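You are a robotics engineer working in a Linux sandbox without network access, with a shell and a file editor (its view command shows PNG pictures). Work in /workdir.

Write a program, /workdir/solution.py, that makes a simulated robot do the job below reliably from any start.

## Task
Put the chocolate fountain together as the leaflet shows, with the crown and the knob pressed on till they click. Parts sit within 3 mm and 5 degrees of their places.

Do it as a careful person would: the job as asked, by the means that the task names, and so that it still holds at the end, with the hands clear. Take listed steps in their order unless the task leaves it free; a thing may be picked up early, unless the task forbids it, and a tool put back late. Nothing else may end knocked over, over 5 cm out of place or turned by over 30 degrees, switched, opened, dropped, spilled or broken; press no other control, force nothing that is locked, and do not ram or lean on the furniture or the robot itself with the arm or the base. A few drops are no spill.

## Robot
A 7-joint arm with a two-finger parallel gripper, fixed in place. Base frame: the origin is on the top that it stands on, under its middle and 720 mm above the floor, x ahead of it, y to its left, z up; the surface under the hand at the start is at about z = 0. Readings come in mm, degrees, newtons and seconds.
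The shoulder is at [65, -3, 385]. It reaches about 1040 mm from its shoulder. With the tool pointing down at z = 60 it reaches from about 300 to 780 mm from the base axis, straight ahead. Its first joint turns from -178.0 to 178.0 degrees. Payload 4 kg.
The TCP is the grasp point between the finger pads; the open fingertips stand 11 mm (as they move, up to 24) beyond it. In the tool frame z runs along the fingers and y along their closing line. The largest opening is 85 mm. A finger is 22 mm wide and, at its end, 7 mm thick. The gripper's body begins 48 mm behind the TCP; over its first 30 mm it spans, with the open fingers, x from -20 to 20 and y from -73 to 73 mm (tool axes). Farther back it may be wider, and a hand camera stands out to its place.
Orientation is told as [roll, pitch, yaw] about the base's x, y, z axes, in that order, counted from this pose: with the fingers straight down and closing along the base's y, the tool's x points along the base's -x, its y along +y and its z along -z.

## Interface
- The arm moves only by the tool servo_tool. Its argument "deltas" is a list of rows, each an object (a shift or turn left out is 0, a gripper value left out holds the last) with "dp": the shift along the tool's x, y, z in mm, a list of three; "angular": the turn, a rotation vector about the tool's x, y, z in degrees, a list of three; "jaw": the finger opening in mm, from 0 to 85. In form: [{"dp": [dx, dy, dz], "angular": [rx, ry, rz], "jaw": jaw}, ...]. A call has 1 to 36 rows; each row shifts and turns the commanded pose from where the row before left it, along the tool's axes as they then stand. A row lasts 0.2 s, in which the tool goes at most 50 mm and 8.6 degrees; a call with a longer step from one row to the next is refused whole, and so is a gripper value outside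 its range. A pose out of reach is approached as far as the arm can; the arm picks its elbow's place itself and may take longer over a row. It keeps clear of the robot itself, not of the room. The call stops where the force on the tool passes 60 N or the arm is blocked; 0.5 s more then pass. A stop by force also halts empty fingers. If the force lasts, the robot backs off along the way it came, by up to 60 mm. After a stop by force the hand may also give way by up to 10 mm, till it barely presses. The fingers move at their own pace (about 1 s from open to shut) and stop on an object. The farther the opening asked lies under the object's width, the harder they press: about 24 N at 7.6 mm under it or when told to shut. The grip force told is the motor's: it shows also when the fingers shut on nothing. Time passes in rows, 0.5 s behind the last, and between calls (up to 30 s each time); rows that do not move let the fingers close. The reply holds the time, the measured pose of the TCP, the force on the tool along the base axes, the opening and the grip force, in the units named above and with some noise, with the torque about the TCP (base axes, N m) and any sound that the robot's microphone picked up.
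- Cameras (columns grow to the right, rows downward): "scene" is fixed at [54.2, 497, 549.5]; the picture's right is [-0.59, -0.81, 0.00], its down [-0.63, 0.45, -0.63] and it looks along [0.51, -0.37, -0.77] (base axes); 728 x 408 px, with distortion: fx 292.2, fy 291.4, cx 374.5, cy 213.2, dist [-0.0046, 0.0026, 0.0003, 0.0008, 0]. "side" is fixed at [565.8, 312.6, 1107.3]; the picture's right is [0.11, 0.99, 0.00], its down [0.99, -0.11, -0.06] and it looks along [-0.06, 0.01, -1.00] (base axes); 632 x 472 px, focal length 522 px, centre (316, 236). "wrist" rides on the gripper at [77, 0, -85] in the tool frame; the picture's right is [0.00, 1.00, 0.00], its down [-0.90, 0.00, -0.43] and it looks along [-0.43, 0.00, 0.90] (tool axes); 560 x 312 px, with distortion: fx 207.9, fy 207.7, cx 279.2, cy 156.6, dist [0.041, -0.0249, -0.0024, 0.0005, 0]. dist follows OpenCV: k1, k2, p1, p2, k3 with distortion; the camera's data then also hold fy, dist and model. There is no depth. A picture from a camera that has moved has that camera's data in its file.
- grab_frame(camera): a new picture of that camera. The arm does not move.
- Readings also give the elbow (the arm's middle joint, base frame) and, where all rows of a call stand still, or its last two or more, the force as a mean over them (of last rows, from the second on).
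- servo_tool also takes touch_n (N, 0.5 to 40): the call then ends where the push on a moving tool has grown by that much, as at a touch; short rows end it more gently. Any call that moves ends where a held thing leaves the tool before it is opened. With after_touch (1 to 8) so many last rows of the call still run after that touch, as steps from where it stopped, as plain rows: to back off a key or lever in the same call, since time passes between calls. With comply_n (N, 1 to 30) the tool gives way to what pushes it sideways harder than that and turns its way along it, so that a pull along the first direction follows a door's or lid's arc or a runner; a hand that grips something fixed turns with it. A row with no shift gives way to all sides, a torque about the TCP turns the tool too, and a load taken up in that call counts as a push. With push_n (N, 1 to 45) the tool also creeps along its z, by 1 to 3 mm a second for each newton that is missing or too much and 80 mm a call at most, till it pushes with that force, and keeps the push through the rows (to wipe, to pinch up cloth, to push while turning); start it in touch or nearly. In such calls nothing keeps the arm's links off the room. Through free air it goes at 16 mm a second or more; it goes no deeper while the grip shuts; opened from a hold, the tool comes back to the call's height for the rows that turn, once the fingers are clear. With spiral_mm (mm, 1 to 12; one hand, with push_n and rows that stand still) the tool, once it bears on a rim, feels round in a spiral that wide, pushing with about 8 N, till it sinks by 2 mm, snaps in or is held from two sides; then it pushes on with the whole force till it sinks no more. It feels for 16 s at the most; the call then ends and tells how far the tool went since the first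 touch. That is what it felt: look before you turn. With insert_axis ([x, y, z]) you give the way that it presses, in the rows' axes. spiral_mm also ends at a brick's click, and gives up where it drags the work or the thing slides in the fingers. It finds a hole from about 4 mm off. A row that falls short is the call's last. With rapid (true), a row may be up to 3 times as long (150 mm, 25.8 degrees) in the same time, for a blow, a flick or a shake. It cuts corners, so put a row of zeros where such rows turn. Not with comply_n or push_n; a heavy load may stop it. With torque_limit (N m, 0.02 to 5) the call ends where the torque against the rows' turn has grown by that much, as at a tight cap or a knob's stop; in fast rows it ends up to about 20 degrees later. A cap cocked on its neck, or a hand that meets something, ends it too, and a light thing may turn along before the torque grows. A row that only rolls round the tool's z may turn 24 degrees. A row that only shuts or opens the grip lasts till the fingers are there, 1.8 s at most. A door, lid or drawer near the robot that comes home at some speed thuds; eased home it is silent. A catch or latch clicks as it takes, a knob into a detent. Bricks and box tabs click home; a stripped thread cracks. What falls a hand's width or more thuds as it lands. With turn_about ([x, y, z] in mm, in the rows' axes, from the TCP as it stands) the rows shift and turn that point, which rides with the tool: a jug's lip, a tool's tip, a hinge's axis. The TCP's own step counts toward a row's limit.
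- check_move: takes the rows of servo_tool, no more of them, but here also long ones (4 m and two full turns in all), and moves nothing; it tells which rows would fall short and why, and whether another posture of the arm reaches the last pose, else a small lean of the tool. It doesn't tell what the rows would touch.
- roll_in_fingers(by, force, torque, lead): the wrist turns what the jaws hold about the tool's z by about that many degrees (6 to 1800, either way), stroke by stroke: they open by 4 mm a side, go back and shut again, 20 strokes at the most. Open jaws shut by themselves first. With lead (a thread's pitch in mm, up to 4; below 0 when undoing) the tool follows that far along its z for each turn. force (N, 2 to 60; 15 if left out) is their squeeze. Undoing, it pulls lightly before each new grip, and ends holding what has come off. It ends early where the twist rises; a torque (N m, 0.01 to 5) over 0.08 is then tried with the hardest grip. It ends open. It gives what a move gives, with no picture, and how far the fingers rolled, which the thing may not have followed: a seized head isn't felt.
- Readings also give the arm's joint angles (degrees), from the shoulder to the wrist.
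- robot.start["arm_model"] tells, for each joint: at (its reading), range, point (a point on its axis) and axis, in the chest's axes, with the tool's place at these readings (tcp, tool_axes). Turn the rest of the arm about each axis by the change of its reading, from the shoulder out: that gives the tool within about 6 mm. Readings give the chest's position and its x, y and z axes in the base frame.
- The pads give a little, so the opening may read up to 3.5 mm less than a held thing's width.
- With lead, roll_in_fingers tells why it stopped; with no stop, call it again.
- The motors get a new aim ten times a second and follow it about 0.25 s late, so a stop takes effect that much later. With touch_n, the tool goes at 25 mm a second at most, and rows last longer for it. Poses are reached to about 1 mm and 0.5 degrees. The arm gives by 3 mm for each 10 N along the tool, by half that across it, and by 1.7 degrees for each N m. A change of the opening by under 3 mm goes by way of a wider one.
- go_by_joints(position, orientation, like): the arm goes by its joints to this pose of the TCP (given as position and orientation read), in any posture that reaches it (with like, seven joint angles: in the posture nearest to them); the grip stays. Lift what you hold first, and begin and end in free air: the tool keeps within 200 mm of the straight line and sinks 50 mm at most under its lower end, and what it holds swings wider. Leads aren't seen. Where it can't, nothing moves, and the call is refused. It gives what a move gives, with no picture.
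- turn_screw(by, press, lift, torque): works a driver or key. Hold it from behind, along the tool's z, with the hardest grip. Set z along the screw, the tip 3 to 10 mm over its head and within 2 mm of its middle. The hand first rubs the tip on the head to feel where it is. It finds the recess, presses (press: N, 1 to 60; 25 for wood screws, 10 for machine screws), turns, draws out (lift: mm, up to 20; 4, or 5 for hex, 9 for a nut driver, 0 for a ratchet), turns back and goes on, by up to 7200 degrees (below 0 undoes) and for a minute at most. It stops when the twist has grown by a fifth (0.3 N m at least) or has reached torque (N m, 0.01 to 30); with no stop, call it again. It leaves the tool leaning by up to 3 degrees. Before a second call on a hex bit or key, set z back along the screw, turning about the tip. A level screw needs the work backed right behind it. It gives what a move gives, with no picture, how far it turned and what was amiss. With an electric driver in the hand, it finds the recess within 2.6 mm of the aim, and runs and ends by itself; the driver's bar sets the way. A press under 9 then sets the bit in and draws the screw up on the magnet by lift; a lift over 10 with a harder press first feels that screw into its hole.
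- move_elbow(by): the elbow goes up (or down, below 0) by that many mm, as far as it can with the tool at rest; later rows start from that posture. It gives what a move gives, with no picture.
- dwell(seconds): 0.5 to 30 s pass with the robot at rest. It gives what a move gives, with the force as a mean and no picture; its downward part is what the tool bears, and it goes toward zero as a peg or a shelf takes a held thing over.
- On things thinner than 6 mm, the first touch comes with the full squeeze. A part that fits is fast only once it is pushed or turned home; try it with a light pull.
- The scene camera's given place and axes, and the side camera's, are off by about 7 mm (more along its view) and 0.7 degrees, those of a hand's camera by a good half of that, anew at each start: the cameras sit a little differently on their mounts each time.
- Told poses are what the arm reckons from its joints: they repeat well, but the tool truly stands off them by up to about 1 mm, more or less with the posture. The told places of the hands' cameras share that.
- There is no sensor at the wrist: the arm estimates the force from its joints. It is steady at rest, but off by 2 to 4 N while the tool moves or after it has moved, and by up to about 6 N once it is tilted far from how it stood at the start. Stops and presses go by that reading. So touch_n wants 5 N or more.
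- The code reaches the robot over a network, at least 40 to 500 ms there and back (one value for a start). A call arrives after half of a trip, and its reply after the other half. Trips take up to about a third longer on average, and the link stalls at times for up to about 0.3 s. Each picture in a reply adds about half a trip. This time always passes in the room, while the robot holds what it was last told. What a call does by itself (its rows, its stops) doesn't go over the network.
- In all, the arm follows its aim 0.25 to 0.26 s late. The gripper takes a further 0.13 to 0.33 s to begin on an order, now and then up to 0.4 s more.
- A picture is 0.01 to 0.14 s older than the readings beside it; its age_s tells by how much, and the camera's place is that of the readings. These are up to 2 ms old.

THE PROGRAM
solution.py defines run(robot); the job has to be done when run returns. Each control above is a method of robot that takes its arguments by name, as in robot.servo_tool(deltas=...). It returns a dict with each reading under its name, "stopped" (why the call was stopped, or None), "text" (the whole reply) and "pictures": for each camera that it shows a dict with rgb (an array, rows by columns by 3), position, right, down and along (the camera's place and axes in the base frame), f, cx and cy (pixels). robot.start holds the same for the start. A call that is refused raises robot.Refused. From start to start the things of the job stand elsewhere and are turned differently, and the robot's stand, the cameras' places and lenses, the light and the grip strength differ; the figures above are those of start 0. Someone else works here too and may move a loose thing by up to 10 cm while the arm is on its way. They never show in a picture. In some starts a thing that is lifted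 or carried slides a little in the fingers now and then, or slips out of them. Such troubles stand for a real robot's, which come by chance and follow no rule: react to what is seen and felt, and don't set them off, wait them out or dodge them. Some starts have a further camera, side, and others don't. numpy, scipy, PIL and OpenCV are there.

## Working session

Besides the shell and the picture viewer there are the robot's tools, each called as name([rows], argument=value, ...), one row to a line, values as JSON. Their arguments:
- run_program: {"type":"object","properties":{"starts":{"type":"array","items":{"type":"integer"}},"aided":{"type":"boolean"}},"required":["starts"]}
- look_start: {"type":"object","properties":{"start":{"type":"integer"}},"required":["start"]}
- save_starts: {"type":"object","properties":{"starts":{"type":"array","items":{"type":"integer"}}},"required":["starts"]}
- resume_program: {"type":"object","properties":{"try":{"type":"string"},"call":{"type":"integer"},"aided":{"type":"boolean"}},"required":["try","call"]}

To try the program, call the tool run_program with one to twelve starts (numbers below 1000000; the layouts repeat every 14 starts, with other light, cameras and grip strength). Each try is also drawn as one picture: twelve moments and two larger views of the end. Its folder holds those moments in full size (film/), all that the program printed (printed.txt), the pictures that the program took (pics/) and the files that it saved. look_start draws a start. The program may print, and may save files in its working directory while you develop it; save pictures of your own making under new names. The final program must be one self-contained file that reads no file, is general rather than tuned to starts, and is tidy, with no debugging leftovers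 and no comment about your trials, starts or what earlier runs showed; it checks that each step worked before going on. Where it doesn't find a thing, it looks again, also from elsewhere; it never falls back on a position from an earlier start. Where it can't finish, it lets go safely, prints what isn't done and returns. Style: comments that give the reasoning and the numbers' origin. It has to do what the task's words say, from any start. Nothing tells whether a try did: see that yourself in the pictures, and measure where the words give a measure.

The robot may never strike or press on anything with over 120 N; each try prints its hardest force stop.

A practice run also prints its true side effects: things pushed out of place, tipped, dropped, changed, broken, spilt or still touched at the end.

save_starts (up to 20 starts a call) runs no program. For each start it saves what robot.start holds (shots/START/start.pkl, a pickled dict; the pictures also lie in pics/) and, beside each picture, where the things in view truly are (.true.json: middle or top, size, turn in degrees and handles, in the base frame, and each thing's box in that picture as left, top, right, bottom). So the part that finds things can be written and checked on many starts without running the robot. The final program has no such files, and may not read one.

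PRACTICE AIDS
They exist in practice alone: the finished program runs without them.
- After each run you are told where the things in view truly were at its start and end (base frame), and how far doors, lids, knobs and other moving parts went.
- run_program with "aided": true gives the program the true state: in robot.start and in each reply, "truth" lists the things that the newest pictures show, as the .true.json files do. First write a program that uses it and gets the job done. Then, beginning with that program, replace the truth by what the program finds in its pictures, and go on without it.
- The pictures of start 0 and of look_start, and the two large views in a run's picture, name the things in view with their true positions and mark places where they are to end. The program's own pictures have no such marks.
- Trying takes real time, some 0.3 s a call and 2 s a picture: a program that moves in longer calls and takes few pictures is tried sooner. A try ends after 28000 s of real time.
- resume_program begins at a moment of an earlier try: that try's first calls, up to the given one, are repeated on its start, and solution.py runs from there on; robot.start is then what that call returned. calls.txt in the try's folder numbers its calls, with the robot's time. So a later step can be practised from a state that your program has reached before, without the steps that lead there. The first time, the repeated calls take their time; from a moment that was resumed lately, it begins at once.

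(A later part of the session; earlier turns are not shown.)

```bash
cd /workdir; cat -n src/p6_scene.py
```

```text
     1	
     2	
     3	# ---------------------------------------------------------------------- what stands where
     4	
     5	@dataclass
     6	class Step:
     7	    """How one part is taken and put in its place. The lengths are measured on the parts."""
     8	    width: float      # the opening that is read with the part in the fingers
     9	    hold: float       # height of the fingertips above its underside: deep, so that a slide doesn't lose it
    10	    lean: float       # of the hand; 45 keeps the palm off the tower that a ring passes down
    11	    guide: str        # the part that shows where this one goes
    12	    seat: float       # height of its underside above the table when it is home
    13	    enters: float     # how far above that it first meets a tight place
    14	    stations: tuple   # heights above the seat to look and correct at; the first is clear even after a long slide
    15	    clicks: bool = False
    16	
    17	    @property
    18	    def within(self):
    19	        """How far above its seat a part that is on may seem to be: well under the 9 mm or more of a miss."""
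    20	        return 4.5 if self.clicks else 6
    21	
    22	
    23	# In the leaflet's order.
    24	STEPS = {
    25	    'basin': Step(25.9, 4.5, 0, 'base', 60, 25, (45,)),  # by its hub: pinched by the wall, it would sag
    26	    'auger': Step(9.6, 140, 0, 'basin', 72, 13, (70, 24)),
    27	    'tower': Step(33.9, 138, 0, 'basin', 64, 10, (215, 188, 150, 25)),
    28	    'largest tier': Step(55.0, 18, 45, 'tower', 100, 28, (140, 38)),
    29	    'large tier': Step(50.4, 18, 45, 'tower', 128, 28, (112, 38)),
    30	    'small tier': Step(45.2, 18, 45, 'tower', 156, 28, (84, 38)),
    31	    'smallest tier': Step(40.3, 18, 45, 'tower', 184, 30, (70, 40)),
    32	    'crown': Step(53.2, 5, 0, 'tower', 221, 9, (70, 24), clicks=True),
    33	    'knob': Step(25.9, 4, -12, 'base', 30, 10, (90, 22), clicks=True),  # the hand leans away from the basin
    34	}
    35	SPINDLE = 112.0  # from the fountain's axis to the knob's
    36	CLEAR = 265.0    # nothing on the table is higher than the leaflet
    37	AREA = np.array([200.0, -240.0]), np.array([600.0, 860.0])  # the table between the leaflet and its far edge
    38	WHITE = ('auger', 'knob')
    39	TALL = ('tower', 'auger')
    40	TIERS = [name for name in STEPS if 'tier' in name]
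    41	# The parts that can lie on their side: their tilt then, and the places (height, width) to take them by.
    42	ON_ITS_SIDE = {'auger': (90, [(148, 10), (7, 21)]), 'tower': (94, [(92, 44)]), 'crown': (74, [(12, 53)]),
    43	               'knob': (90, [(10, 26)])}
    44	SEEN = 0.33      # the quality from which a fit counts: chance edges give up to 0.3, a part 0.45 and more
    45	SURE = 0.38      # the same for the best of many places, since chance has more to choose from there
    46	
    47	
    48	def has_fallen_over(pose):
    49	    return tilt_of(pose) > 50
    50	
    51	
    52	def has_its_colour(name, pose, picture):
    53	    """White and dark brown parts stand out from the table and the boards; steel mirrors any colour."""
    54	    if name in WHITE:
    55	        return brightness(SHAPES[name], pose, picture) > 1.3
    56	    # The crown has up to 0.75 of the usual level, the table and the boards 0.9 and more.
    57	    return name != 'crown' or darkness(SHAPES[name], pose, picture) < 0.85
    58	
    59	
    60	def resting(name, ways):
    61	    """For each way of lying (tilt, its direction, height of the lowest point) the pose over the origin."""
    62	    shape = SHAPES[name]
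    63	    poses = [(Pose(np.zeros(3), turn(tilt * heading(a))), z) for tilt, a, z in ways]
    64	    return [pose.shifted([*-pose(shape.middle)[:2], z - pose(shape.skin)[:, 2].min()]) for pose, z in poses]
    65	
    66	
    67	def rests(name):
    68	    """The ways in which a part may lie after a fall, in groups whose outlines are about equally easy to match."""
    69	    on_end = [(0, 0, z) for z in (3, 30, 65)]  # on the table or a board, on another part, in the basin
    70	    on_end += [(tilt, a, 10) for tilt in (17, 34) for a in range(0, 360, 45)]  # leaning on something
    71	    on_end += [(180, 0, 3)] * (name not in ('basin', 'auger'))
    72	    if name not in ON_ITS_SIDE:
    73	        return [on_end]
    74	    return [on_end, [(ON_ITS_SIDE[name][0], a, 3) for a in range(0, 360, 4 if name in TALL else 20)]]
    75	
    76	
    77	class Scene:
    78	    """What stands where, and how that is read from pictures."""
    79	
    80	    def __init__(self):
    81	        self.base = None     # the fountain's axis on the table; its x points to the console
    82	        self.built = []
    83	        self.loose = {}      # where the parts that are still to be fitted were last seen
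    84	        self.held = None     # the name of the part in the fingers,
    85	        self.in_hand = None  # and its pose in the tool frame
    86	
    87	    @property
    88	    def console(self):
    89	        """The azimuth in which the console points."""
    90	        return azimuth_of(self.base.R[:, 0])
    91	
    92	    def home(self, name):
    93	        """The pose that a part has in the finished fountain."""
    94	        if name == 'base':
    95	            return self.base
    96	        return self.base * Pose([SPINDLE if name == 'knob' else 0, 0, STEPS[name].seat])
    97	
    98	    def is_home(self, name, pose):
    99	        """Within the task's 3 mm and 5 degrees; from above, heights are seen only to about 3 mm more."""
   100	        off = pose.p - self.home(name).p
   101	        return np.hypot(*off[:2]) < 3 and abs(off[2]) < 6 and tilt_of(pose) < 5
   102	
   103	    def things(self):
   104	        fountain = ['base', *self.built] if self.base else []
   105	        return {**{name: self.home(name) for name in fountain}, **self.loose}
   106	
   107	    def neighbours(self, name, near, picture):
   108	        """The shapes and poses of what may hide a part near that place."""
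   109	        things = {n: pose for n, pose in self.things().items() if flat_distance(pose.p, near) < 220}
   110	        if self.held:
   111	            things[self.held] = picture.tool * self.in_hand
   112	        return [(SHAPES[n], pose) for n, pose in things.items() if n != name]
   113	
   114	    def in_plain_view(self, name, picture):
   115	        pose = self.loose.get(name)
   116	        return pose and Trace(SHAPES[name], pose, picture, 0, self.neighbours(name, pose.p, picture)).share > 0.8
   117	
   118	    def fit(self, name, guess, pictures, ways, pivot=None):
   119	        return Fit(SHAPES[name], guess, pictures, ways, self.neighbours(name, guess.p, pictures[-1]), pivot)
   120	
   121	    def sight(self, name, guess, pictures, spread=3):
   122	        """The best fit of a loose part near the guess. Flat on a board or the table is likelier than askew."""
   123	        shape = SHAPES[name]
   124	        ways = freedom((spread, spread, 4), shape.tilts(spread), guess.R)
   125	        fits = [(self.fit(name, guess, pictures, ways, guess(shape.middle)), 0)]
   126	        if tilt_of(guess) < 15:
   127	            fits += [(self.fit(name, Pose([*guess.p[:2], z]), pictures, freedom((spread, spread, 0.5))), bonus)
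   128	                     for z, bonus in ((BOARD, 0.1), (TABLE, 0.07))]
   129	        return max(fits, key=lambda pair: pair[0].quality + pair[1])[0]
   130	
   131	    def merit(self, name, fit):
   132	        """A fit's quality, less what speaks against it being that part."""
   133	        shape = SHAPES[name]
   134	        if fit.share < 0.3 or fit.pose(shape.skin)[:, 2].min() < TABLE - 5:  # barely seen, or sunk in the table
   135	            return 0.0
   136	        # On the shaft the auger is seen against the basin, which may shine as bright as it is.
   137	        on_shaft = name == 'auger' and self.built and np.linalg.norm(fit.pose.p - self.home(name).p) < 15
   138	        if not (on_shaft or any(has_its_colour(name, fit.pose, trace.picture) for trace in fit.traces)):
   139	            return 0.0
   140	        quality = min(fit.quality, 2 * fit.weakest()) if has_fallen_over(fit.pose) else fit.quality
   141	        # Another part's rings may pass for this one's, so a pose within that part needs a better fit.
   142	        middle = [fit.pose(shape.middle)]
   143	        within = any(SHAPES[n].distance(other.inverse()(middle)) < 0 for n, other in self.loose.items() if n != name)
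   144	        return quality - 0.15 * within - 0.1 * (tilt_of(fit.pose) > 150)  # few falls end upside down
   145	
   146	    def vacant(self, name, pose):
   147	        """Whether the part has room there. What is fitted already doesn't count against the base."""
   148	        return all(flat_distance(pose.p, other.p) > SHAPES[name].radius + SHAPES[n].radius - 10
   149	                   for n, other in self.things().items() if n != name and (name != 'base' or n in self.loose))
   150	
   151	    def search(self, name, pictures):
   152	        """Seek a part that stands upright, where no other part is known to stand. A doubtful find doesn't count."""
   153	        if name == 'base':
   154	            return self.search_base(pictures, AREA)
   155	        shape = SHAPES[name]
   156	        found = scan(shape, Pose(UP * BOARD), pictures, *AREA, slack=1)
   157	        for pose in [pose for _, pose in found if self.vacant(name, pose)][:5]:
   158	            views = best_views(shape, pose, pictures)
   159	            fit = views and self.sight(name, pose, views)
   160	            if fit and self.merit(name, fit) > SURE:
   161	                self.loose[name] = fit.pose
   162	                return True
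   163	        return False
   164	
   165	    def leads(self, name, ways, pictures, area):
   166	        """Up to 14 poses at which single pictures show the part lying in one of these ways."""
   167	        shape = SHAPES[name]
   168	        keep = 8 if name in (*WHITE, 'crown') else 3  # small outlines match much else, but their colour sorts that out
   169	        found = [(score, pose, picture) for picture in pictures for rest in resting(name, ways)
   170	                 for score, pose in scan(shape, rest, [picture], *area, slack=1)[:keep]]
   171	        poses, tried = [], []
   172	        for _, pose, picture in sorted(found, key=lambda lead: -lead[0]):
   173	            middle = pose(shape.middle)
   174	            rivals = sum(flat_distance(middle, other) < 20 for other in tried)
   175	            if len(tried) < 14 and rivals < 5 and has_its_colour(name, pose, picture):
   176	                tried.append(middle)
   177	                # One picture leaves the distance open: the part may be farther along the line of sight.
   178	                ray = (middle - picture.camera.p) / np.linalg.norm(middle - picture.camera.p)
   179	                doubt = np.r_[freedom((1.5, 1.5, 12), axes=turn(turn_between(UP, ray))),
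   180	                              freedom((0, 0, 0), shape.tilts(7), pose.R)]
   181	                poses.append(self.fit(name, pose, [picture], doubt, middle).pose)
   182	        return poses
   183	
   184	    def candidates(self, name, pictures, area, guess=None):
   185	        """Where a part may lie, also askew, on other parts or on the fountain: up to three merits and poses."""
   186	        guesses = [guess] if guess else []
   187	        for ways in rests(name):
   188	            guesses += self.leads(name, ways, pictures, area)
   189	        if self.built and name in TALL:  # with one end on the basin's floor and the other over its rim
   190	            basin = np.clip([self.base.p[:2] - 80, self.base.p[:2] + 80], *area)
   191	            if np.all(basin[0] < basin[1]):
   192	                ways = [(tilt, a, 66) for tilt in (72, 108) for a in range(0, 360, 4)]
   193	                guesses += self.leads(name, ways, pictures, basin)
   194	        if self.built:  # it may have fallen into its place, or part of the way
   195	            guesses += [self.home(name).shifted(UP * z) for z in range(0, STEPS[name].stations[0], 10)]
   196	        if self.built and name == 'auger':  # its socket may also catch on the shaft and hold it aslant
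   197	            slants = range(-18, 19, 6)
   198	            guesses += [self.home(name).shifted(UP * 3).turned([x, y, 0]) for x in slants for y in slants]
   199	        fits = [self.sight(name, guess, pictures) for guess in guesses]
   200	        found = []
   201	        for merit, fit in sorted(((self.merit(name, fit), fit) for fit in fits), key=lambda pair: -pair[0]):
   202	            # Even a weak fit is worth a closer look, but each place only once.
   203	            if merit > 0.22 and all(np.linalg.norm(fit.pose.p - pose.p) > 12 for _, pose in found):
   204	                found.append((merit, fit.pose))
   205	        return found[:3]
   206	
   207	    def search_base(self, pictures, area):
   208	        """Seek the fountain by its widest part that shows from above, then its console all round."""
   209	        name = 'basin' if self.built else 'base'
   210	        shape, before = SHAPES[name], self.base
   211	        rest = Pose(UP * (STEPS[name].seat + TABLE if self.built else TABLE))
   212	        found = [pose for _, pose in scan(shape, rest, pictures, *area, slack=1) if self.vacant('base', pose)]
   213	        for pose in found[:3]:
   214	            views = best_views(shape, pose, pictures)
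   215	            self.base = Pose([*pose.p[:2], TABLE])
   216	            if self.sight_fountain(name, views):
   217	                tries = [self.base.turned(UP * a) for a in range(0, 360, 4)]
   218	                self.base = max(tries, key=lambda base: console_edges(base, views))
   219	                self.sight_fountain('base', views)
   220	                return True
   221	        self.base = before
   222	        return False
   223	
   224	    def sight_fountain(self, guide, pictures, spread=3):
   225	        """Measure where the fountain stands by one of its parts; False if that isn't seen near its place."""
   226	        guess = self.home(guide)
   227	        fit = self.fit(guide, guess, pictures, freedom((spread, spread, 0.4), (0, 0, 2.5 * (guide == 'base'))))
   228	        if fit.quality < SEEN or fit.count < 5:
   229	            return False
   230	        self.base = Pose([*fit.pose.p[:2], TABLE], fit.pose.R)
   231	        return True
   232	
   233	    def console_is_gone(self, pictures):
   234	        """Whether enough of the console's place is in view to tell that it isn't there."""
   235	        fit = self.fit('base', self.base, pictures, freedom((3, 3, 0.4), (0, 0, 2.5)))
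   236	        return fit.count >= 10 and (fit.quality < SEEN or flat_distance(fit.pose.p, self.base.p) > 5)
   237	
   238	    def sight_held(self, picture, bumped=False):
   239	        """Measure where the part sits in the fingers now: as it did, or slid down, or else turned in them too."""
   240	        tool, name = picture.tool, self.held
   241	        guess = tool * self.in_hand
   242	        pivot = guess(UP * (STEPS[name].hold + 4))
   243	        steady = freedom((1, 0.3, 1), (0.25, 1, 0), tool.R)  # the pads fix it along their closing line only
   244	        # What more freedom gains by chance counts against it: much for white parts, which have few edges, and
   245	        # little after a bump, which makes a turn likely.
   246	        doubt = 0.15 if name in WHITE else 0.02 if bumped else 0.08
   247	        slides = (7, 14, 21) if name in (*TALL, 'crown') else (7,)  # as far as there is something left to hold
   248	        options = [(0, steady, doubt), (0, 4 * steady, 0)]
   249	        options += [(slide, np.r_[steady, freedom((0, 0, 4))], doubt - 0.05) for slide in slides]
   250	        fits = [(self.fit(name, guess.shifted(-UP * slide), [picture], ways, pivot), bonus)
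   251	                for slide, ways, bonus in options]
   252	        fit = max(fits, key=lambda pair: pair[0].quality + pair[1])[0]
   253	        if fit.quality > SEEN:
   254	            self.in_hand = tool.inverse() * fit.pose
   255	
   256	    def crowding(self, tool, opening, but=None, load=np.zeros((0, 3))):
   257	        """How far the hand and its load come within 15 mm of parts, leaflet and table, as a cost."""
   258	        half = opening / 2
   259	        sides = (half, half + 14), (-half - 14, -half)
   260	        fingers = [box_points((-13, 13), side, (-40, fingertip(opening))) for side in sides]
   261	        points = tool(np.concatenate([HAND_BODY, *fingers, load]))
   262	        # The leaflet stands on the robot's left and leans back by 1 in 2. Its foot is at most 255 mm ahead, and
   263	        # less if the part to be taken lies there. It is a wide card that tips easily, so it gets threefold room.
   264	        lean = np.array([1, 0, 0.5])
   265	        foot = min(255, (self.loose[but](SHAPES[but].skin) @ lean).min()) if but in self.loose else 255
   266	        gap = np.max([0.9 * (points @ lean - foot), 150 - points[:, 1], points[:, 2] - CLEAR], 0).min()
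   267	        gaps = [min(gap, gap / 3)]
   268	        gaps += [tool(np.r_[HAND_BODY, load])[:, 2].min() - BOARD]
   269	        gaps += [SHAPES[n].distance(pose.inverse()(points)) for n, pose in self.things().items() if n != but]
   270	        return sum(max(15 - gap, 0) ** 2 + 20 * max(3 - gap, 0) for gap in gaps)
```

```bash
cd /workdir; cat -n src/p7_job.py | sed -n 1,320p
```

```text
     1	
     2	
     3	# ---------------------------------------------------------------------- poses of the hand
     4	
     5	AZIMUTHS = range(-150, 210, 10)  # the turns of the hand about the vertical that are chosen from
     6	
     7	
     8	def viewpoint(target, azimuth, lean, distance):
     9	    """The tool pose at which the camera looks at the target from that distance."""
    10	    R = hand(azimuth, lean)
    11	    return Pose(target - R @ CAMERA(UP * distance), R)
    12	
    13	
    14	@dataclass
    15	class Way:
    16	    """A way to take a part: the hand's azimuth and lean, and the height and width of the place that it grips."""
    17	    azimuth: float
    18	    lean: float
    19	    hold: float
    20	    width: float
    21	    cost: float = 0
    22	    past: tuple = ()  # for a part that is only picked up: the fingertips' place from its axis, in the tool's axes
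    23	
    24	    def grip(self, part):
    25	        """The tool pose that takes a part at that pose."""
    26	        R = hand(self.azimuth, self.lean)
    27	        if self.past:
    28	            return Pose(part(UP * self.hold) + R @ (self.past - UP * fingertip(self.width)), R)
    29	        # A leaning hand takes the part with the lower corner of its pads, 7 mm from their middle.
    30	        grip = Pose(UP * self.hold - R @ [-7 * (self.lean > 30), 0, fingertip(self.width)], R)
    31	        return Pose(part.p, turn(turn_between(UP, part.axis))) * grip
    32	
    33	
    34	def ways_to_take(name, pose):
    35	    """The grips that a part is fitted with, and those that only pick it up after a fall or from a cramped place."""
    36	    step, shape = STEPS[name], SHAPES[name]
    37	    ways = [] if has_fallen_over(pose) else [Way(azimuth, step.lean, step.hold, step.width) for azimuth in AZIMUTHS]
    38	    if name in TIERS and not ways:
    39	        # It lies on its collar and is too wide for the fingers, so one goes into its hole, the other outside its rim.
    40	        # The 22 mm wide finger stops short of the hole's side, and its corner 2 mm above the table.
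    41	        inner = np.sqrt(shape.section[0, 0] ** 2 - 11 ** 2)
    42	        return [Way(azimuth, -35, 11, shape.radius - inner, past=(0, side * (shape.radius + inner) / 2, 7))
    43	                for azimuth in AZIMUTHS for side in (-1, 1)]
    44	    if name not in ON_ITS_SIDE or (name in TALL and ways):
    45	        return ways
    46	    # Across its axis, and as nearly from its top end as the table allows: then it can be turned upright.
    47	    tops = [azimuth_of(pose.axis)] if 20 < tilt_of(pose) < 150 else AZIMUTHS
    48	    _, places = ON_ITS_SIDE[name]
    49	    detour = 600 if ways else 0  # the crowding of a hand that barely fits
    50	    return ways + [Way(top + azimuth, lean, *place, detour + cost + 150 * rank, (0, 0, 2))
    51	                   for top in tops for rank, place in enumerate(places)
    52	                   for azimuth, lean, cost in ((180, 45, 0), (0, -25, 10), (180, 20, 30), (0, 0, 30))]
    53	
    54	
    55	def holding(in_hand, place, azimuth):
    56	    """The tool pose that holds a part upright with its underside at that place."""
    57	    R = hand(azimuth)
    58	    R = turn(turn_between(R @ in_hand.axis, UP)) @ R
    59	    return Pose(place - R @ in_hand.p, R)
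    60	
    61	
    62	def backed_off(grip, by):
    63	    """A grip's pose drawn back upward in the plane of the pads, so that they pass along the part."""
    64	    way = UP - grip.R[:, 1] * grip.R[2, 1]
    65	    return grip.shifted(by * way / np.linalg.norm(way))
    66	
    67	
    68	def elbow_room(pose):
    69	    """How near the wrist comes to the shoulder at this pose or on the way up from it."""
    70	    x, y, z = pose(-UP * WRIST) - SHOULDER
    71	    return np.linalg.norm([x, y, max(z, 0)])
    72	
    73	
    74	def strain(pose):
    75	    """A cost for a wrist that is much twisted, or near the ends of its reach (240 to 735 mm from the shoulder)."""
    76	    wrist = pose(-UP * WRIST) - SHOULDER
    77	    twist = wrap(azimuth_of(-pose.R[:, 1]) - 90 - azimuth_of(wrist))
    78	    beyond = max(np.linalg.norm(wrist) - 690, 270 - elbow_room(pose), 0)
    79	    return (beyond / 2.5) ** 2 + (twist / 25) ** 2 + (max(abs(twist) - 100, 0) / 2) ** 2
    80	
    81	
    82	def poses_along(route):
    83	    return [a.turned(s * turn_from(a.R, b.R)).shifted(s * (b.p - a.p))
    84	            for a, b in zip(route, route[1:]) for s in np.linspace(0, 1, 20)]
    85	
    86	
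    87	# ---------------------------------------------------------------------- the job
    88	
    89	TWISTS = (9, -9, 18, -18, 27, -27, 36, -36, 45)  # a quarter turn, in steps of the play of the auger's square socket
    90	PLAY = 18      # the fingers open this much wider than a part, to pass it on both sides
    91	CARRYING = 18  # mm a row, or 90 mm a second: slow enough that a tall part which slips out may land on its feet
    92	TOUCH = 7      # the least rise that the force reading, which errs by 2 to 4 N in motion, tells for sure
    93	BUMP = 10      # the same with more margin, for moves that should meet nothing
    94	
    95	
    96	class Job:
    97	    def __init__(self, robot):
    98	        self.arm, self.scene = Arm(robot), Scene()
    99	        self.mishaps = (Trouble, robot.Refused)
   100	        self.rack = {}       # where each part stood at first: flat and free once it is taken
   101	        self.board = 0.0     # the direction of the blue board, and so of the square peg that the auger stands on
   102	        self.way = None      # how the part in the fingers was taken,
   103	        self.gripped = 0.0   # and the opening then
   104	
   105	    # ------------------------------------------------------------------ getting about
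   106	
   107	    def feel(self, goal, **options):
   108	        """A move that may end at a touch. Tells whether it got to the goal."""
   109	        arm, scene = self.arm, self.scene
   110	        arrived = arm.go(goal, **options)
   111	        name = scene.held
   112	        if name and ('left the tool' in (arm.stopped or '') or arm.width < self.gripped - 5):  # the pads give 3.5
   113	            scene.loose[name], scene.held = Pose([*(arm.tool * scene.in_hand).p[:2], BOARD]), None
   114	            arm.grip(self.gripped + PLAY)  # the fingers may have shut on the tower instead
   115	            raise Trouble(f'the {name} slipped out of the fingers')
   116	        if arrived and np.linalg.norm(goal.p - arm.tool.p) > 15:  # more than it gives under the hardest press
   117	            raise Trouble('the arm fell short of its goal')
   118	        return arrived
   119	
   120	    def move(self, goal, **options):
   121	        """A move through free air."""
   122	        if not self.feel(goal, **options):
   123	            raise Trouble(f'the arm was stopped: {self.arm.stopped}')
   124	
   125	    def load(self):
   126	        """Points on the held part, in the tool frame."""
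   127	        scene = self.scene
   128	        return scene.in_hand(SHAPES[scene.held].skin) if scene.held else np.zeros((0, 3))
   129	
   130	    def raised(self, pose, height=CLEAR - 12):
   131	        """The pose, lifted till the hand and its load are above that height: by default, above the crown's top."""
   132	        lowest = min(pose(np.r_[HAND_BODY, self.load()])[:, 2].min(), pose.p[2] - 25)
   133	        return pose.shifted(UP * max(height - lowest, 0))
   134	
   135	    def effort(self, pose, opening, but=None):
   136	        """A cost for a pose of the hand that is cramped, or hard to reach."""
   137	        return self.scene.crowding(pose, opening, but) + strain(pose) + strain(self.raised(pose))
   138	
   139	    def route(self, goal, height=CLEAR - 12):
   140	        """Up, across and not down again. The hand turns the way that keeps the last joint off its stops."""
   141	        start, goal = self.raised(self.arm.tool, height), self.raised(goal, height)
   142	        headings = []
   143	        for pose in (start, goal):
   144	            bearing = azimuth_of(pose.p - SHOULDER)
   145	            headings.append(bearing + wrap(azimuth_of(-pose.R[:, 1]) - 90 - bearing))
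   146	        route = [start, goal]
   147	        if abs(headings[1] - headings[0]) > 160:  # in one piece, the turn might go the other way round
   148	            route.insert(1, Pose((start.p + goal.p) / 2, turn(UP * (headings[1] - headings[0]) / 2) @ start.R))
   149	        if height < CLEAR + 100 and min(map(elbow_room, poses_along(route))) < 260:  # it would fold the arm up
   150	            return self.route(goal, height + 20)
   151	        return route
   152	
   153	    def carrying_route(self, goal):
   154	        """The way for the held part: low over the table to beside the goal, and only there upward.
   155	
   156	        So it has little height to fall if the grip fails. The hand that leans over a tier has no room beside
   157	        the fountain, so tiers go straight up; being flat, they hardly ever land on their back.
   158	        """
   159	        def crowding(pose):
   160	            return self.scene.crowding(pose, self.gripped, load=self.load())
   161	
   162	        toward = azimuth_of(self.arm.tool.p - goal.p)
   163	        spots = [goal.shifted(far * heading(toward + a)) for far in (70, 110, 150, 200) for a in (0, -25, 25, -50, 50)]
   164	        for height in (35, 55, 85) if STEPS[self.scene.held].lean < 30 else ():  # 35 clears the peg on the board
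   165	            for spot in spots:
   166	                route = self.route(spot.shifted(-UP * spot.p[2]), height) + [spot, goal]
   167	                allowed = min(crowding(route[0]), 50) + 1  # it may start as close as 8 mm to a neighbour
   168	                if all(crowding(pose) < allowed for pose in poses_along(route)[::-1]):
   169	                    return route
   170	        return self.route(goal)
   171	
   172	    def follow(self, route, pace, jaw=None):
   173	        if route[0].p[2] > self.arm.tool.p[2] + 3:
   174	            self.move(route[0], pace=pace)
   175	        for pose in route[1:]:
   176	            self.move(pose, pace=pace, jaw=jaw)
   177	
   178	    def carry_to(self, poses, height):
   179	        """Carry the held part to that height above the first of these poses that is in reach; tells its index."""
   180	        for k, pose in enumerate(poses[:12]):
   181	            route = self.carrying_route(pose.shifted(UP * height))
   182	            if self.arm.reaches(route + [pose]):
   183	                self.follow(route, CARRYING)
   184	                return k
   185	        raise Trouble(f'the place for the {self.scene.held} is out of reach')
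   186	
   187	    def travel(self, goal, jaw=None):
   188	        """Go to above the goal, over everything."""
   189	        self.follow(self.route(goal), 48, jaw)  # a row goes 50 mm at most
   190	
   191	    def unwind(self):
   192	        """Straight moves wind the arm up toward its joints' stops: swing it, high up, into its plain posture."""
   193	        self.arm.go(self.raised(self.arm.tool, CLEAR + 110))
   194	        self.arm.swing_to(Pose([400, 300, 420], hand(40, 10)))  # over the middle of the table
   195	
   196	    def look_from(self, pose):
   197	        """A picture from that pose, or from as little above it as there is room."""
   198	        while self.scene.crowding(pose, 85, load=self.load()) and pose.p[2] < self.raised(pose).p[2]:
   199	            pose = pose.shifted(UP * 20)
   200	        self.travel(pose, jaw=None if self.scene.held else 85)
   201	        if self.arm.tool.p[2] > pose.p[2] + 3 and not self.feel(pose, touch=BUMP):  # a lost part may be in the way
   202	            self.move(self.arm.tool.shifted(UP * 30))
   203	        return self.arm.look()
   204	
   205	    # ------------------------------------------------------------------ finding things
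   206	
   207	    def survey(self):
   208	        """Look over the table, learn how the camera sits on the hand, and find all parts."""
   209	        arm, scene = self.arm, self.scene
   210	        self.unwind()
   211	        # Target, azimuth, lean and distance: the left, the middle and the right of the table, the ends twice.
   212	        views = [((410, 650, 20), 60, 30, 360), ((410, 650, 20), 130, 25, 360), ((400, 360, 40), 45, 10, 340),
   213	                 ((440, 60, 20), 90, 0, 360), ((440, 60, 20), 0, 10, 400)]
   214	        pictures = []
   215	        for view in views:
   216	            self.travel(viewpoint(*view), jaw=85)
   217	            pictures.append(arm.look())
   218	        # The large rings can be told apart even before the camera's place is known.
   219	        rings = ('basin', 'largest tier', 'large tier', 'small tier')
   220	        self.learn_mount([(SHAPES[name], pose) for name in rings
   221	                          for _, pose in scan(SHAPES[name], Pose(UP * BOARD), pictures, *AREA, slack=4)[:1]], pictures)
   222	        # Larger parts first: the places they take are then ruled out for the smaller ones.
   223	        names = (*rings, 'base', 'tower', 'smallest tier', 'crown', 'knob', 'auger')
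   224	        missing = [name for name in names if not scene.search(name, pictures)]
   225	        for name in sorted(missing, key=lambda n: -SHAPES[n].height):  # know the tall ones before going low
   226	            if name == 'base' or not self.pick_out(name, pictures, AREA):
   227	                self.look_for(name)
   228	        self.board = board_turn(pictures, scene.loose['auger'].p)
   229	        self.rack = {**scene.loose, 'auger': scene.loose['basin']}  # the auger's own place has the peg in it
   230	        # From afar a shift of the camera looks like a turn; close views with the hand turned tell the two apart.
   231	        for _ in range(3):
   232	            close = [self.look_from(Pose(scene.loose['basin'].p + UP * 95, hand(a))) for a in (-75, 15, 105)]
   233	            if not any(self.has_moved('basin', [picture]) for picture in close):
   234	                pictures += close
   235	                break
   236	        self.learn_mount([(SHAPES[name], pose) for name, pose in scene.loose.items() if name not in WHITE], pictures)
   237	
   238	    def learn_mount(self, sightings, pictures):
   239	        for _ in range(2):
   240	            self.arm.mount, sightings = calibrate(sightings, pictures, self.arm.mount)
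   241	            for picture in pictures:
   242	                picture.set_mount(self.arm.mount)
   243	
   244	    def look_over(self, place, aside=0, twist=0):
   245	        """A picture of a place on the table from high above, and from so many mm to the side."""
   246	        place, bearing = place * [1, 1, 0], azimuth_of(place - SHOULDER)
   247	        far = flat_distance(place, SHOULDER)
   248	        pose = viewpoint(place, bearing + twist, np.clip((far - 450) / 10, 10, 35), 380)  # a lean lengthens the reach
   249	        return self.look_from(self.raised(pose.shifted(heading(bearing + 90) * aside)))
   250	
   251	    def look_closely(self, name, place):
   252	        """Two pictures of a part at that place, 90 mm apart and from 180 mm above it; none if that is out of reach."""
   253	        shape = SHAPES[name]
   254	        middle, distance = place(shape.middle), 180 + shape.height / 2
   255	        # At a lean of 25 degrees the camera looks straight down.
   256	        poses = [viewpoint(middle, azimuth, lean, distance) for lean in (25, 0) for azimuth in AZIMUTHS]
   257	        pose = min(poses, key=lambda p: self.effort(p, 85))
   258	        poses = [pose.shifted(pose.R[:, 1] * aside) for aside in (-45, 45)]
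   259	        if not self.arm.reaches(self.route(poses[0]) + [poses[0], *map(self.raised, poses), poses[1]]):
   260	            return []
   261	        return [self.look_from(pose) for pose in poses]
   262	
   263	    def pick_out(self, name, pictures, area):
   264	        """Seek a part in these far views, and go close to each likely place to make sure."""
   265	        scene = self.scene
   266	        if name == 'base':
   267	            return scene.search_base(pictures, area)
   268	        best = SURE
   269	        for _, guess in scene.candidates(name, pictures, area, scene.loose.get(name)):
   270	            middle, views = guess(SHAPES[name].middle)[:2], self.look_closely(name, guess)
   271	            for merit, pose in scene.candidates(name, views, (middle - 20, middle + 20), guess) if views else ():
   272	                if merit > best:
   273	                    best, scene.loose[name] = merit, pose
   274	            if best > 0.55:  # far beyond what chance edges give
   275	                break
   276	        return best > SURE
   277	
   278	    def look_for(self, name, near=None):
   279	        """Find a part that is not where it was: look round its last place, then over the whole table."""
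   280	        if near is not None:
   281	            # Three views side by side, so that heights can be told. A part is moved or bounces 140 mm at most.
   282	            pictures = [self.look_over(near, aside) for aside in (-110, 0, 110)]
   283	            if self.pick_out(name, pictures, np.clip([near[:2] - 140, near[:2] + 140], *AREA)):
   284	                return
   285	        for twist in (25, -25):
   286	            pictures = [self.look_over(np.array([430.0, y, 0]), twist=twist) for y in range(-20, 800, 150)]
   287	            if self.pick_out(name, pictures, AREA):
   288	                return
   289	        raise Trouble(f'the {name} is nowhere to be seen')
   290	
   291	    def inspect_fountain(self, height=160):
   292	        """Measure the fountain from above: its axis by the widest part, its turn by the console."""
   293	        scene = self.scene
   294	        for _ in range(3):
   295	            pictures = [self.look_from(Pose(scene.base([25, 0, height]), hand(scene.console)))]
   296	            if scene.sight_fountain('basin' if scene.built else 'base', pictures):
   297	                scene.sight_fountain('base', pictures, spread=0.2)
   298	                return
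   299	            self.look_for('base', scene.base.p)
   300	        raise Trouble('the fountain is not to be seen from above')
   301	
   302	    def has_moved(self, name, pictures):
   303	        """Measure a loose part again; if it is gone from its place, find it anew and say so."""
   304	        scene = self.scene
   305	        before = scene.loose[name]
   306	        fit = scene.sight(name, before, pictures[-1:])
   307	        if fit.quality < SEEN - 0.1 * (len(pictures) > 1) or fit.share < 0.15:  # in the second, the fingers shade it
   308	            self.look_for(name, before.p)
   309	            return True
   310	        scene.loose[name] = scene.sight(name, fit.pose, pictures, 1).pose if len(pictures) > 1 else fit.pose
   311	        return flat_distance(fit.pose.p, before.p) > 8  # about the room on each side of the open fingers
   312	
   313	    # ------------------------------------------------------------------ taking a part
   314	
   315	    def placing_azimuths(self, name, way):
   316	        """Round parts go on at any azimuth. The auger's square socket stands like the peg, and must meet the shaft."""
   317	        if name != 'auger':
   318	            return AZIMUTHS
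   319	        return way.azimuth + wrap(self.scene.console - self.board, 90) + np.array([0, -90, 90])
   320	
```

```bash
cd /workdir; cat -n src/p7_job.py | sed -n 320,620p
```

```text
   320	
   321	    def placing_cost(self, name, in_hand, azimuth):
   322	        scene, step = self.scene, STEPS[name]
   323	        pose = holding(in_hand, scene.home(name).p, azimuth)
   324	        cost = scene.crowding(pose, step.width + PLAY, name)
   325	        cost += strain(pose) + strain(pose.shifted(UP * step.stations[0]))
   326	        if name in ('basin', 'auger', 'knob'):  # keep the console in view: past the basin it shows only aslant
   327	            cost += ((abs(wrap(azimuth - scene.console)) - 47 * (name == 'basin')) / 5) ** 2
   328	        return cost
   329	
   330	    def choose_way(self, name):
   331	        """The way of taking a part that leaves most room and is within reach."""
   332	        pose = self.scene.loose[name]
   333	
   334	        def cost(way):
   335	            grip = way.grip(pose)
   336	            total = way.cost + self.effort(grip, way.width + PLAY, name)
   337	            if name == 'auger' and not way.past:
   338	                in_hand = grip.inverse() * pose
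   339	                total += min(self.placing_cost(name, in_hand, a) for a in self.placing_azimuths(name, way))
   340	            return total
   341	
   342	        for way in sorted(ways_to_take(name, pose), key=cost)[:12]:
   343	            grip = way.grip(pose)
   344	            # The blocks round the hand are up to 10 mm too large, which is a crowding of 900.
   345	            if self.scene.crowding(grip, way.width + PLAY, name) < 900 and self.arm.reaches(self.route(grip) + [grip]):
   346	                return way
   347	        raise Trouble(f'the {name} is out of reach')
   348	
   349	    def approach(self, name, way, first):
   350	        """Bring the open fingers round a part in three stages. False as soon as a look shows that something moved."""
   351	        arm, scene = self.arm, self.scene
   352	
   353	        def grip(back=0):
   354	            return backed_off(way.grip(scene.loose[name]), back)
   355	
   356	        self.travel(grip(50), jaw=85)
   357	        # Only the two tall parts could have been moved into the hand's way down.
   358	        tall = [n for n in TALL if n in scene.loose and (n == name or first)]
   359	        pictures = [arm.look()] if tall else []
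   360	        if any((n == name or scene.in_plain_view(n, pictures[0])) and self.has_moved(n, pictures) for n in tall):
   361	            return False
   362	        self.move(grip(50), jaw=way.width + PLAY)
   363	        pictures = [arm.look()]
   364	        if self.has_moved(name, pictures):
   365	            return False
   366	        if not (self.feel(grip(12), pace=10, touch=BUMP) and self.feel(grip(), pace=5, touch=BUMP)):
   367	            self.move(backed_off(arm.tool, 30))
   368	            raise Trouble(f'the hand met something on its way to the {name}')
   369	        if self.has_moved(name, pictures + [arm.look()]):
   370	            return False
   371	        if np.linalg.norm(grip().p - arm.tool.p) > 1.2:  # the arm reaches poses to about 1 mm
   372	            self.feel(grip(), pace=3, touch=BUMP)
   373	        return True
   374	
   375	    def fetch(self, name):
   376	        """Take a part and lift it. One that lies awkwardly is only stood up on its board, to be taken anew."""
   377	        arm, scene = self.arm, self.scene
   378	        for count in range(4):
   379	            self.unwind()
   380	            way = self.choose_way(name)
   381	            if self.approach(name, way, first=count == 0):
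   382	                break
   383	        else:
   384	            raise Trouble(f'the {name} is not where it seems to be')
   385	        arm.grip(0)
   386	        part = scene.loose[name]
   387	        # The opening tells whether the fingers hold the intended place; to pick a part up, any firm hold will do.
   388	        if not (arm.width > 0.7 * way.width if way.past else abs(arm.width - way.width) < 2.5):
   389	            arm.grip(way.width + PLAY)
   390	            raise Trouble(f'the {name} could not be gripped')
   391	        in_hand = arm.tool.inverse() * scene.loose.pop(name)
   392	        in_hand.p[1] = way.grip(part).inverse()(part.p)[1]  # the fingers have pushed it to their middle
   393	        scene.held, scene.in_hand, self.way, self.gripped = name, in_hand, way, arm.width
   394	        self.move(arm.tool.shifted(UP * 25), pace=8)
   395	        if way.past:
   396	            self.put_back()
   397	            raise Trouble(f'the {name} had to be picked up first')
   398	
   399	    def let_go(self):
   400	        """Let go of a part that stands on something, and draw the hand back."""
   401	        arm, scene, name = self.arm, self.scene, self.scene.held
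   402	        scene.loose[name], scene.held = arm.tool * scene.in_hand, None
   403	        self.move(arm.tool.shifted(UP * 2.5))  # take the load off, so that the fingers don't drag the part
   404	        arm.grip(self.gripped + PLAY)
   405	        self.move(backed_off(arm.tool, 60), pace=15)
   406	
   407	    def put_back(self):
   408	        """Set the held part down where it stood at first, as upright as the table lets the hand lean."""
   409	        scene, name = self.scene, self.scene.held
   410	        if self.has_clicked(name):  # lifting it would take the fountain apart
   411	            return self.let_go()
   412	        if name in TIERS and self.way.past:
   413	            return self.turn_over()
   414	        lean = np.degrees(np.arctan2(scene.in_hand.axis[0], -scene.in_hand.axis[2]))
   415	        if name == 'auger' and self.gripped > 13:  # not held by its rod: it is laid in the open, to be taken anew
   416	            lean = self.way.lean
   417	        elif SHAPES[name].height < 100:  # beyond these leans the camera or the flange would touch the board
   418	            lean = np.clip(lean, -48, 55)
   419	        poses = []
   420	        for azimuth in AZIMUTHS:
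   421	            points = self.load() @ hand(azimuth, lean).T
   422	            poses.append(Pose(self.rack[name].p - [*points.mean(0)[:2], points[:, 2].min()], hand(azimuth, lean)))
   423	        poses.sort(key=lambda p: self.effort(p, self.gripped + PLAY))
   424	        pose = poses[self.carry_to(poses, 45)]
   425	        if self.feel(pose.shifted(UP * 45), pace=25, touch=BUMP):
   426	            self.feel(pose.shifted(-UP * 15), pace=5, touch=TOUCH)
   427	        self.let_go()
   428	
   429	    def turn_over(self):
   430	        """Swing a tier that lay on its back past its edge, and let it topple onto its rim where the basin stood.
   431	
   432	        The hand goes from a lean of -35 to one of 85, which leaves a tilt of 60; from under 70 a tier falls upright.
   433	        """
   434	        arm, scene, name = self.arm, self.scene, self.scene.held
   435	        poses = [Pose(self.rack['basin'].p, hand(azimuth, 85)) for azimuth in AZIMUTHS]
   436	        poses = sorted((self.raised(pose, BOARD + 12) for pose in poses), key=lambda p: self.effort(p, 85))
   437	        pose = poses[self.carry_to(poses, 45)]
   438	        self.move(pose.shifted(UP * 45), pace=25)
   439	        self.feel(pose, pace=5, touch=BUMP)
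   440	        scene.loose[name], scene.held = self.rack['basin'], None
   441	        arm.grip(self.gripped + PLAY)
   442	        self.move(arm.tool.shifted(-90 * arm.tool.axis), pace=8)  # out of its hole, and from under it
   443	
   444	    # ------------------------------------------------------------------ putting it in its place
   445	
   446	    def over_seat(self, azimuth, height, offset=np.zeros(3)):
   447	        """The tool pose that holds the part upright, that far above its seat."""
   448	        scene = self.scene
   449	        return holding(scene.in_hand, scene.home(scene.held).p + UP * height + offset, azimuth)
   450	
   451	    def line_up(self, azimuth, stations, bumped=False):
   452	        """Come down station by station, looking at the part and at its place."""
   453	        scene, name = self.scene, self.scene.held
   454	        for height in stations:
   455	            first = height == STEPS[name].stations[0]
   456	            if not self.feel(self.over_seat(azimuth, height), pace=25, touch=None if first else TOUCH + 1):
   457	                self.move(self.arm.tool.shifted(UP * 8))
   458	            pictures = [self.arm.look()]
   459	            scene.sight_held(pictures[0], bumped)
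   460	            if name == 'basin':  # it hides the base but for the console's tip, which is enough for a check
   461	                seen = not scene.console_is_gone(pictures)
   462	            else:
   463	                seen = any(scene.sight_fountain(guide, pictures, 2) for guide in (STEPS[name].guide, 'basin'))
   464	            if name == 'auger':
   465	                scene.sight_fountain('base', pictures, spread=0.2)
   466	            if first and not seen:
   467	                raise Trouble('the fountain is not where it was')
   468	
   469	    def lower(self, azimuth, offset):
   470	        """Lower the part till it bears on something, and tell how far above its seat that is."""
   471	        arm, scene, name = self.arm, self.scene, self.scene.held
   472	        step = STEPS[name]
   473	        free = self.feel(self.over_seat(azimuth, step.enters + 5, offset), pace=4, touch=TOUCH)
   474	        for height in (3.5, 2):  # joints stick a little: each correction on the way down takes out most of the rest
   475	            goal = self.over_seat(azimuth, step.enters + height, offset)
   476	            if free and flat_distance(goal.p, arm.tool.p) > 0.35:
   477	                free = self.feel(goal, touch=TOUCH)
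   478	        # The arm gives 0.3 mm a newton and the part may sit a little high in the fingers, so aim 8 mm too deep.
   479	        goal = self.over_seat(azimuth, -8, offset)
   480	        if free and self.feel(goal, pace=3, touch=TOUCH) and not self.has_clicked(name):
   481	            raise Trouble(f'the {name} met nothing at its place')
   482	        gap = (arm.tool * scene.in_hand).p[2] - scene.home(name).p[2]
   483	        if step.clicks and gap < step.within and not self.has_clicked(name):  # it rests on its catch
   484	            self.feel(goal, pace=2, touch=14)  # about what the pads pass on before they slide
   485	        return gap
   486	
   487	    def has_clicked(self, name):
   488	        return STEPS[name].clicks and ('snap' in self.arm.heard or 'click' in self.arm.heard)
   489	
   490	    def install(self):
   491	        """Bring the held part to its place, let go of it there and look whether it stays."""
   492	        arm, scene, name = self.arm, self.scene, self.scene.held
   493	        step = STEPS[name]
   494	        azimuths = sorted(self.placing_azimuths(name, self.way),
   495	                          key=lambda a: self.placing_cost(name, scene.in_hand, a))
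   496	        azimuth = azimuths[self.carry_to([self.over_seat(a, 0) for a in azimuths], step.stations[0])]
   497	        self.line_up(azimuth, step.stations)
   498	        # If it rests on a rim, look again and try again, then 1 and 2 mm to each side.
   499	        offsets = [np.zeros(3)] * 2 + [r * heading(azimuth + a) for r in (1, 2) for a in (0, 180, 90, 270)]
   500	        twist, twists = 0, list(TWISTS)
   501	        while True:
   502	            gap = self.lower(azimuth + twist, offsets[0])
   503	            if gap < step.within or self.has_clicked(name):
   504	                break
   505	            if name == 'auger' and gap < step.enters - 1.5 and twists:  # in the socket's mouth, but not square to it
   506	                twist = twists.pop(0)
   507	            else:
   508	                offsets.pop(0)
   509	            self.move(arm.tool.shifted(UP * (step.stations[-1] - min(gap, step.enters) + 2)), pace=6)
   510	            if not offsets:
   511	                raise Trouble(f'the {name} does not go home')
   512	            self.line_up(azimuth + twist, step.stations[-1:], bumped=True)
   513	        self.let_go()
   514	        fit = scene.fit(name, scene.home(name), [arm.look()], freedom((1.2, 1.2, 1), (1, 1, 0)))
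   515	        if fit.quality > SEEN:
   516	            scene.loose[name] = fit.pose
   517	        elif step.guide != 'tower':  # steel shows poorly against steel, but a ring that was felt to seat can't get away
   518	            raise Trouble(f'the {name} is not to be seen at its place')
   519	
   520	    def press(self, name, forces):
   521	        """Press on a part's top with the fingertips, up to a click; tells how far above its seat it is then."""
   522	        opening = 44 if name == 'crown' else 0  # on the crown's rim, which is 48 to 54 across; else on the middle
   523	        top = self.scene.home(name)(UP * (SHAPES[name].height + fingertip(opening)))
   524	        pose = min((Pose(top, hand(azimuth)) for azimuth in AZIMUTHS), key=lambda p: self.effort(p, opening, name))
   525	        self.travel(pose.shifted(UP * 20), jaw=opening)
   526	        self.move(pose.shifted(UP * 20), pace=25)
   527	        for force in forces:
   528	            if not self.has_clicked(name):
   529	                self.feel(pose.shifted(-UP * force * 0.4), pace=3, touch=force)  # a little more than the arm gives
   530	        gap = self.arm.tool.p[2] - pose.p[2]
   531	        self.feel(pose.shifted(UP * 40), pace=15)
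   532	        return gap
   533	
   534	    def is_on(self, name):
   535	        """Whether a part sits in its place. The auger also stands 9 mm too high, which doesn't show: so feel it."""
   536	        scene = self.scene
   537	        if name == 'auger' and scene.is_home(name, scene.loose[name]):
   538	            scene.loose[name] = scene.home(name).shifted(UP * self.press(name, (TOUCH,)))
   539	        return scene.is_home(name, scene.loose[name])
   540	
   541	    def take_stock(self, name):
   542	        """After a mishap, find out anew where the fountain and the part are."""
   543	        scene = self.scene
   544	        if scene.held not in (None, 'auger'):  # the slim auger hides nothing, and is safer in the fingers
   545	            self.put_back()
   546	        if self.has_clicked(name):
   547	            return
   548	        if not scene.held:
   549	            self.unwind()
   550	        if scene.built:
   551	            self.inspect_fountain(CLEAR + 15)  # from high up, since a part that slipped out may be standing on it
   552	        elif flat_distance(scene.loose[name].p, scene.base.p) > 140:  # nearer than that, the basin covers the base
   553	            self.inspect_fountain()
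   554	        if not scene.held:
   555	            self.look_for(name, scene.loose[name].p)
   556	
   557	    def attempt(self, name):
   558	        """One try at fitting a part, from whatever state it is in."""
   559	        scene = self.scene
   560	        if not (scene.held or self.has_clicked(name) or self.is_on(name)):
   561	            self.fetch(name)
   562	        if scene.held:
   563	            self.install()
   564	            if not (self.has_clicked(name) or self.is_on(name)):
   565	                raise Trouble(f'the {name} does not sit right')
   566	        if STEPS[name].clicks and not self.has_clicked(name):
   567	            self.press(name, (20, 35))  # a catch may take more force than a weak grip passes on
   568	            if not self.has_clicked(name):
   569	                raise Trouble(f'the {name} does not click')
   570	
   571	    def fit_part(self, name):
   572	        self.arm.heard = ''
   573	        for count in range(10):
   574	            try:
   575	                if count:
   576	                    self.take_stock(name)
   577	                self.attempt(name)
   578	            except self.mishaps as mishap:
   579	                print(f'Fitting the {name}: {mishap}.')
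   580	            else:
   581	                del self.scene.loose[name]
   582	                self.scene.built.append(name)
   583	                return
   584	        raise Trouble(f'the {name} could not be fitted')
   585	
   586	    def withdraw(self):
   587	        """Set down what is still held, on its board or else right below, and draw the hand up."""
   588	        arm = self.arm
   589	        try:
   590	            if self.scene.held:
   591	                self.put_back()
   592	        except self.mishaps:
   593	            if self.scene.held:
   594	                arm.step(-UP * arm.tool.p[2], pace=5, touch=TOUCH)
   595	                arm.grip(self.gripped + PLAY)
   596	        arm.go(self.raised(arm.tool, CLEAR + 30), pace=25)
   597	
   598	    def run(self):
   599	        try:
   600	            self.survey()
   601	            self.inspect_fountain()
   602	            for name in STEPS:
   603	                self.fit_part(name)
   604	            print('The fountain is put together.')
   605	        except self.mishaps as mishap:
   606	            print(f'Giving up: {mishap}. Not fitted:', ', '.join(n for n in STEPS if n not in self.scene.built))
   607	        self.withdraw()
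   608	
   609	
   610	def run(robot):
   611	    Job(robot).run()
```

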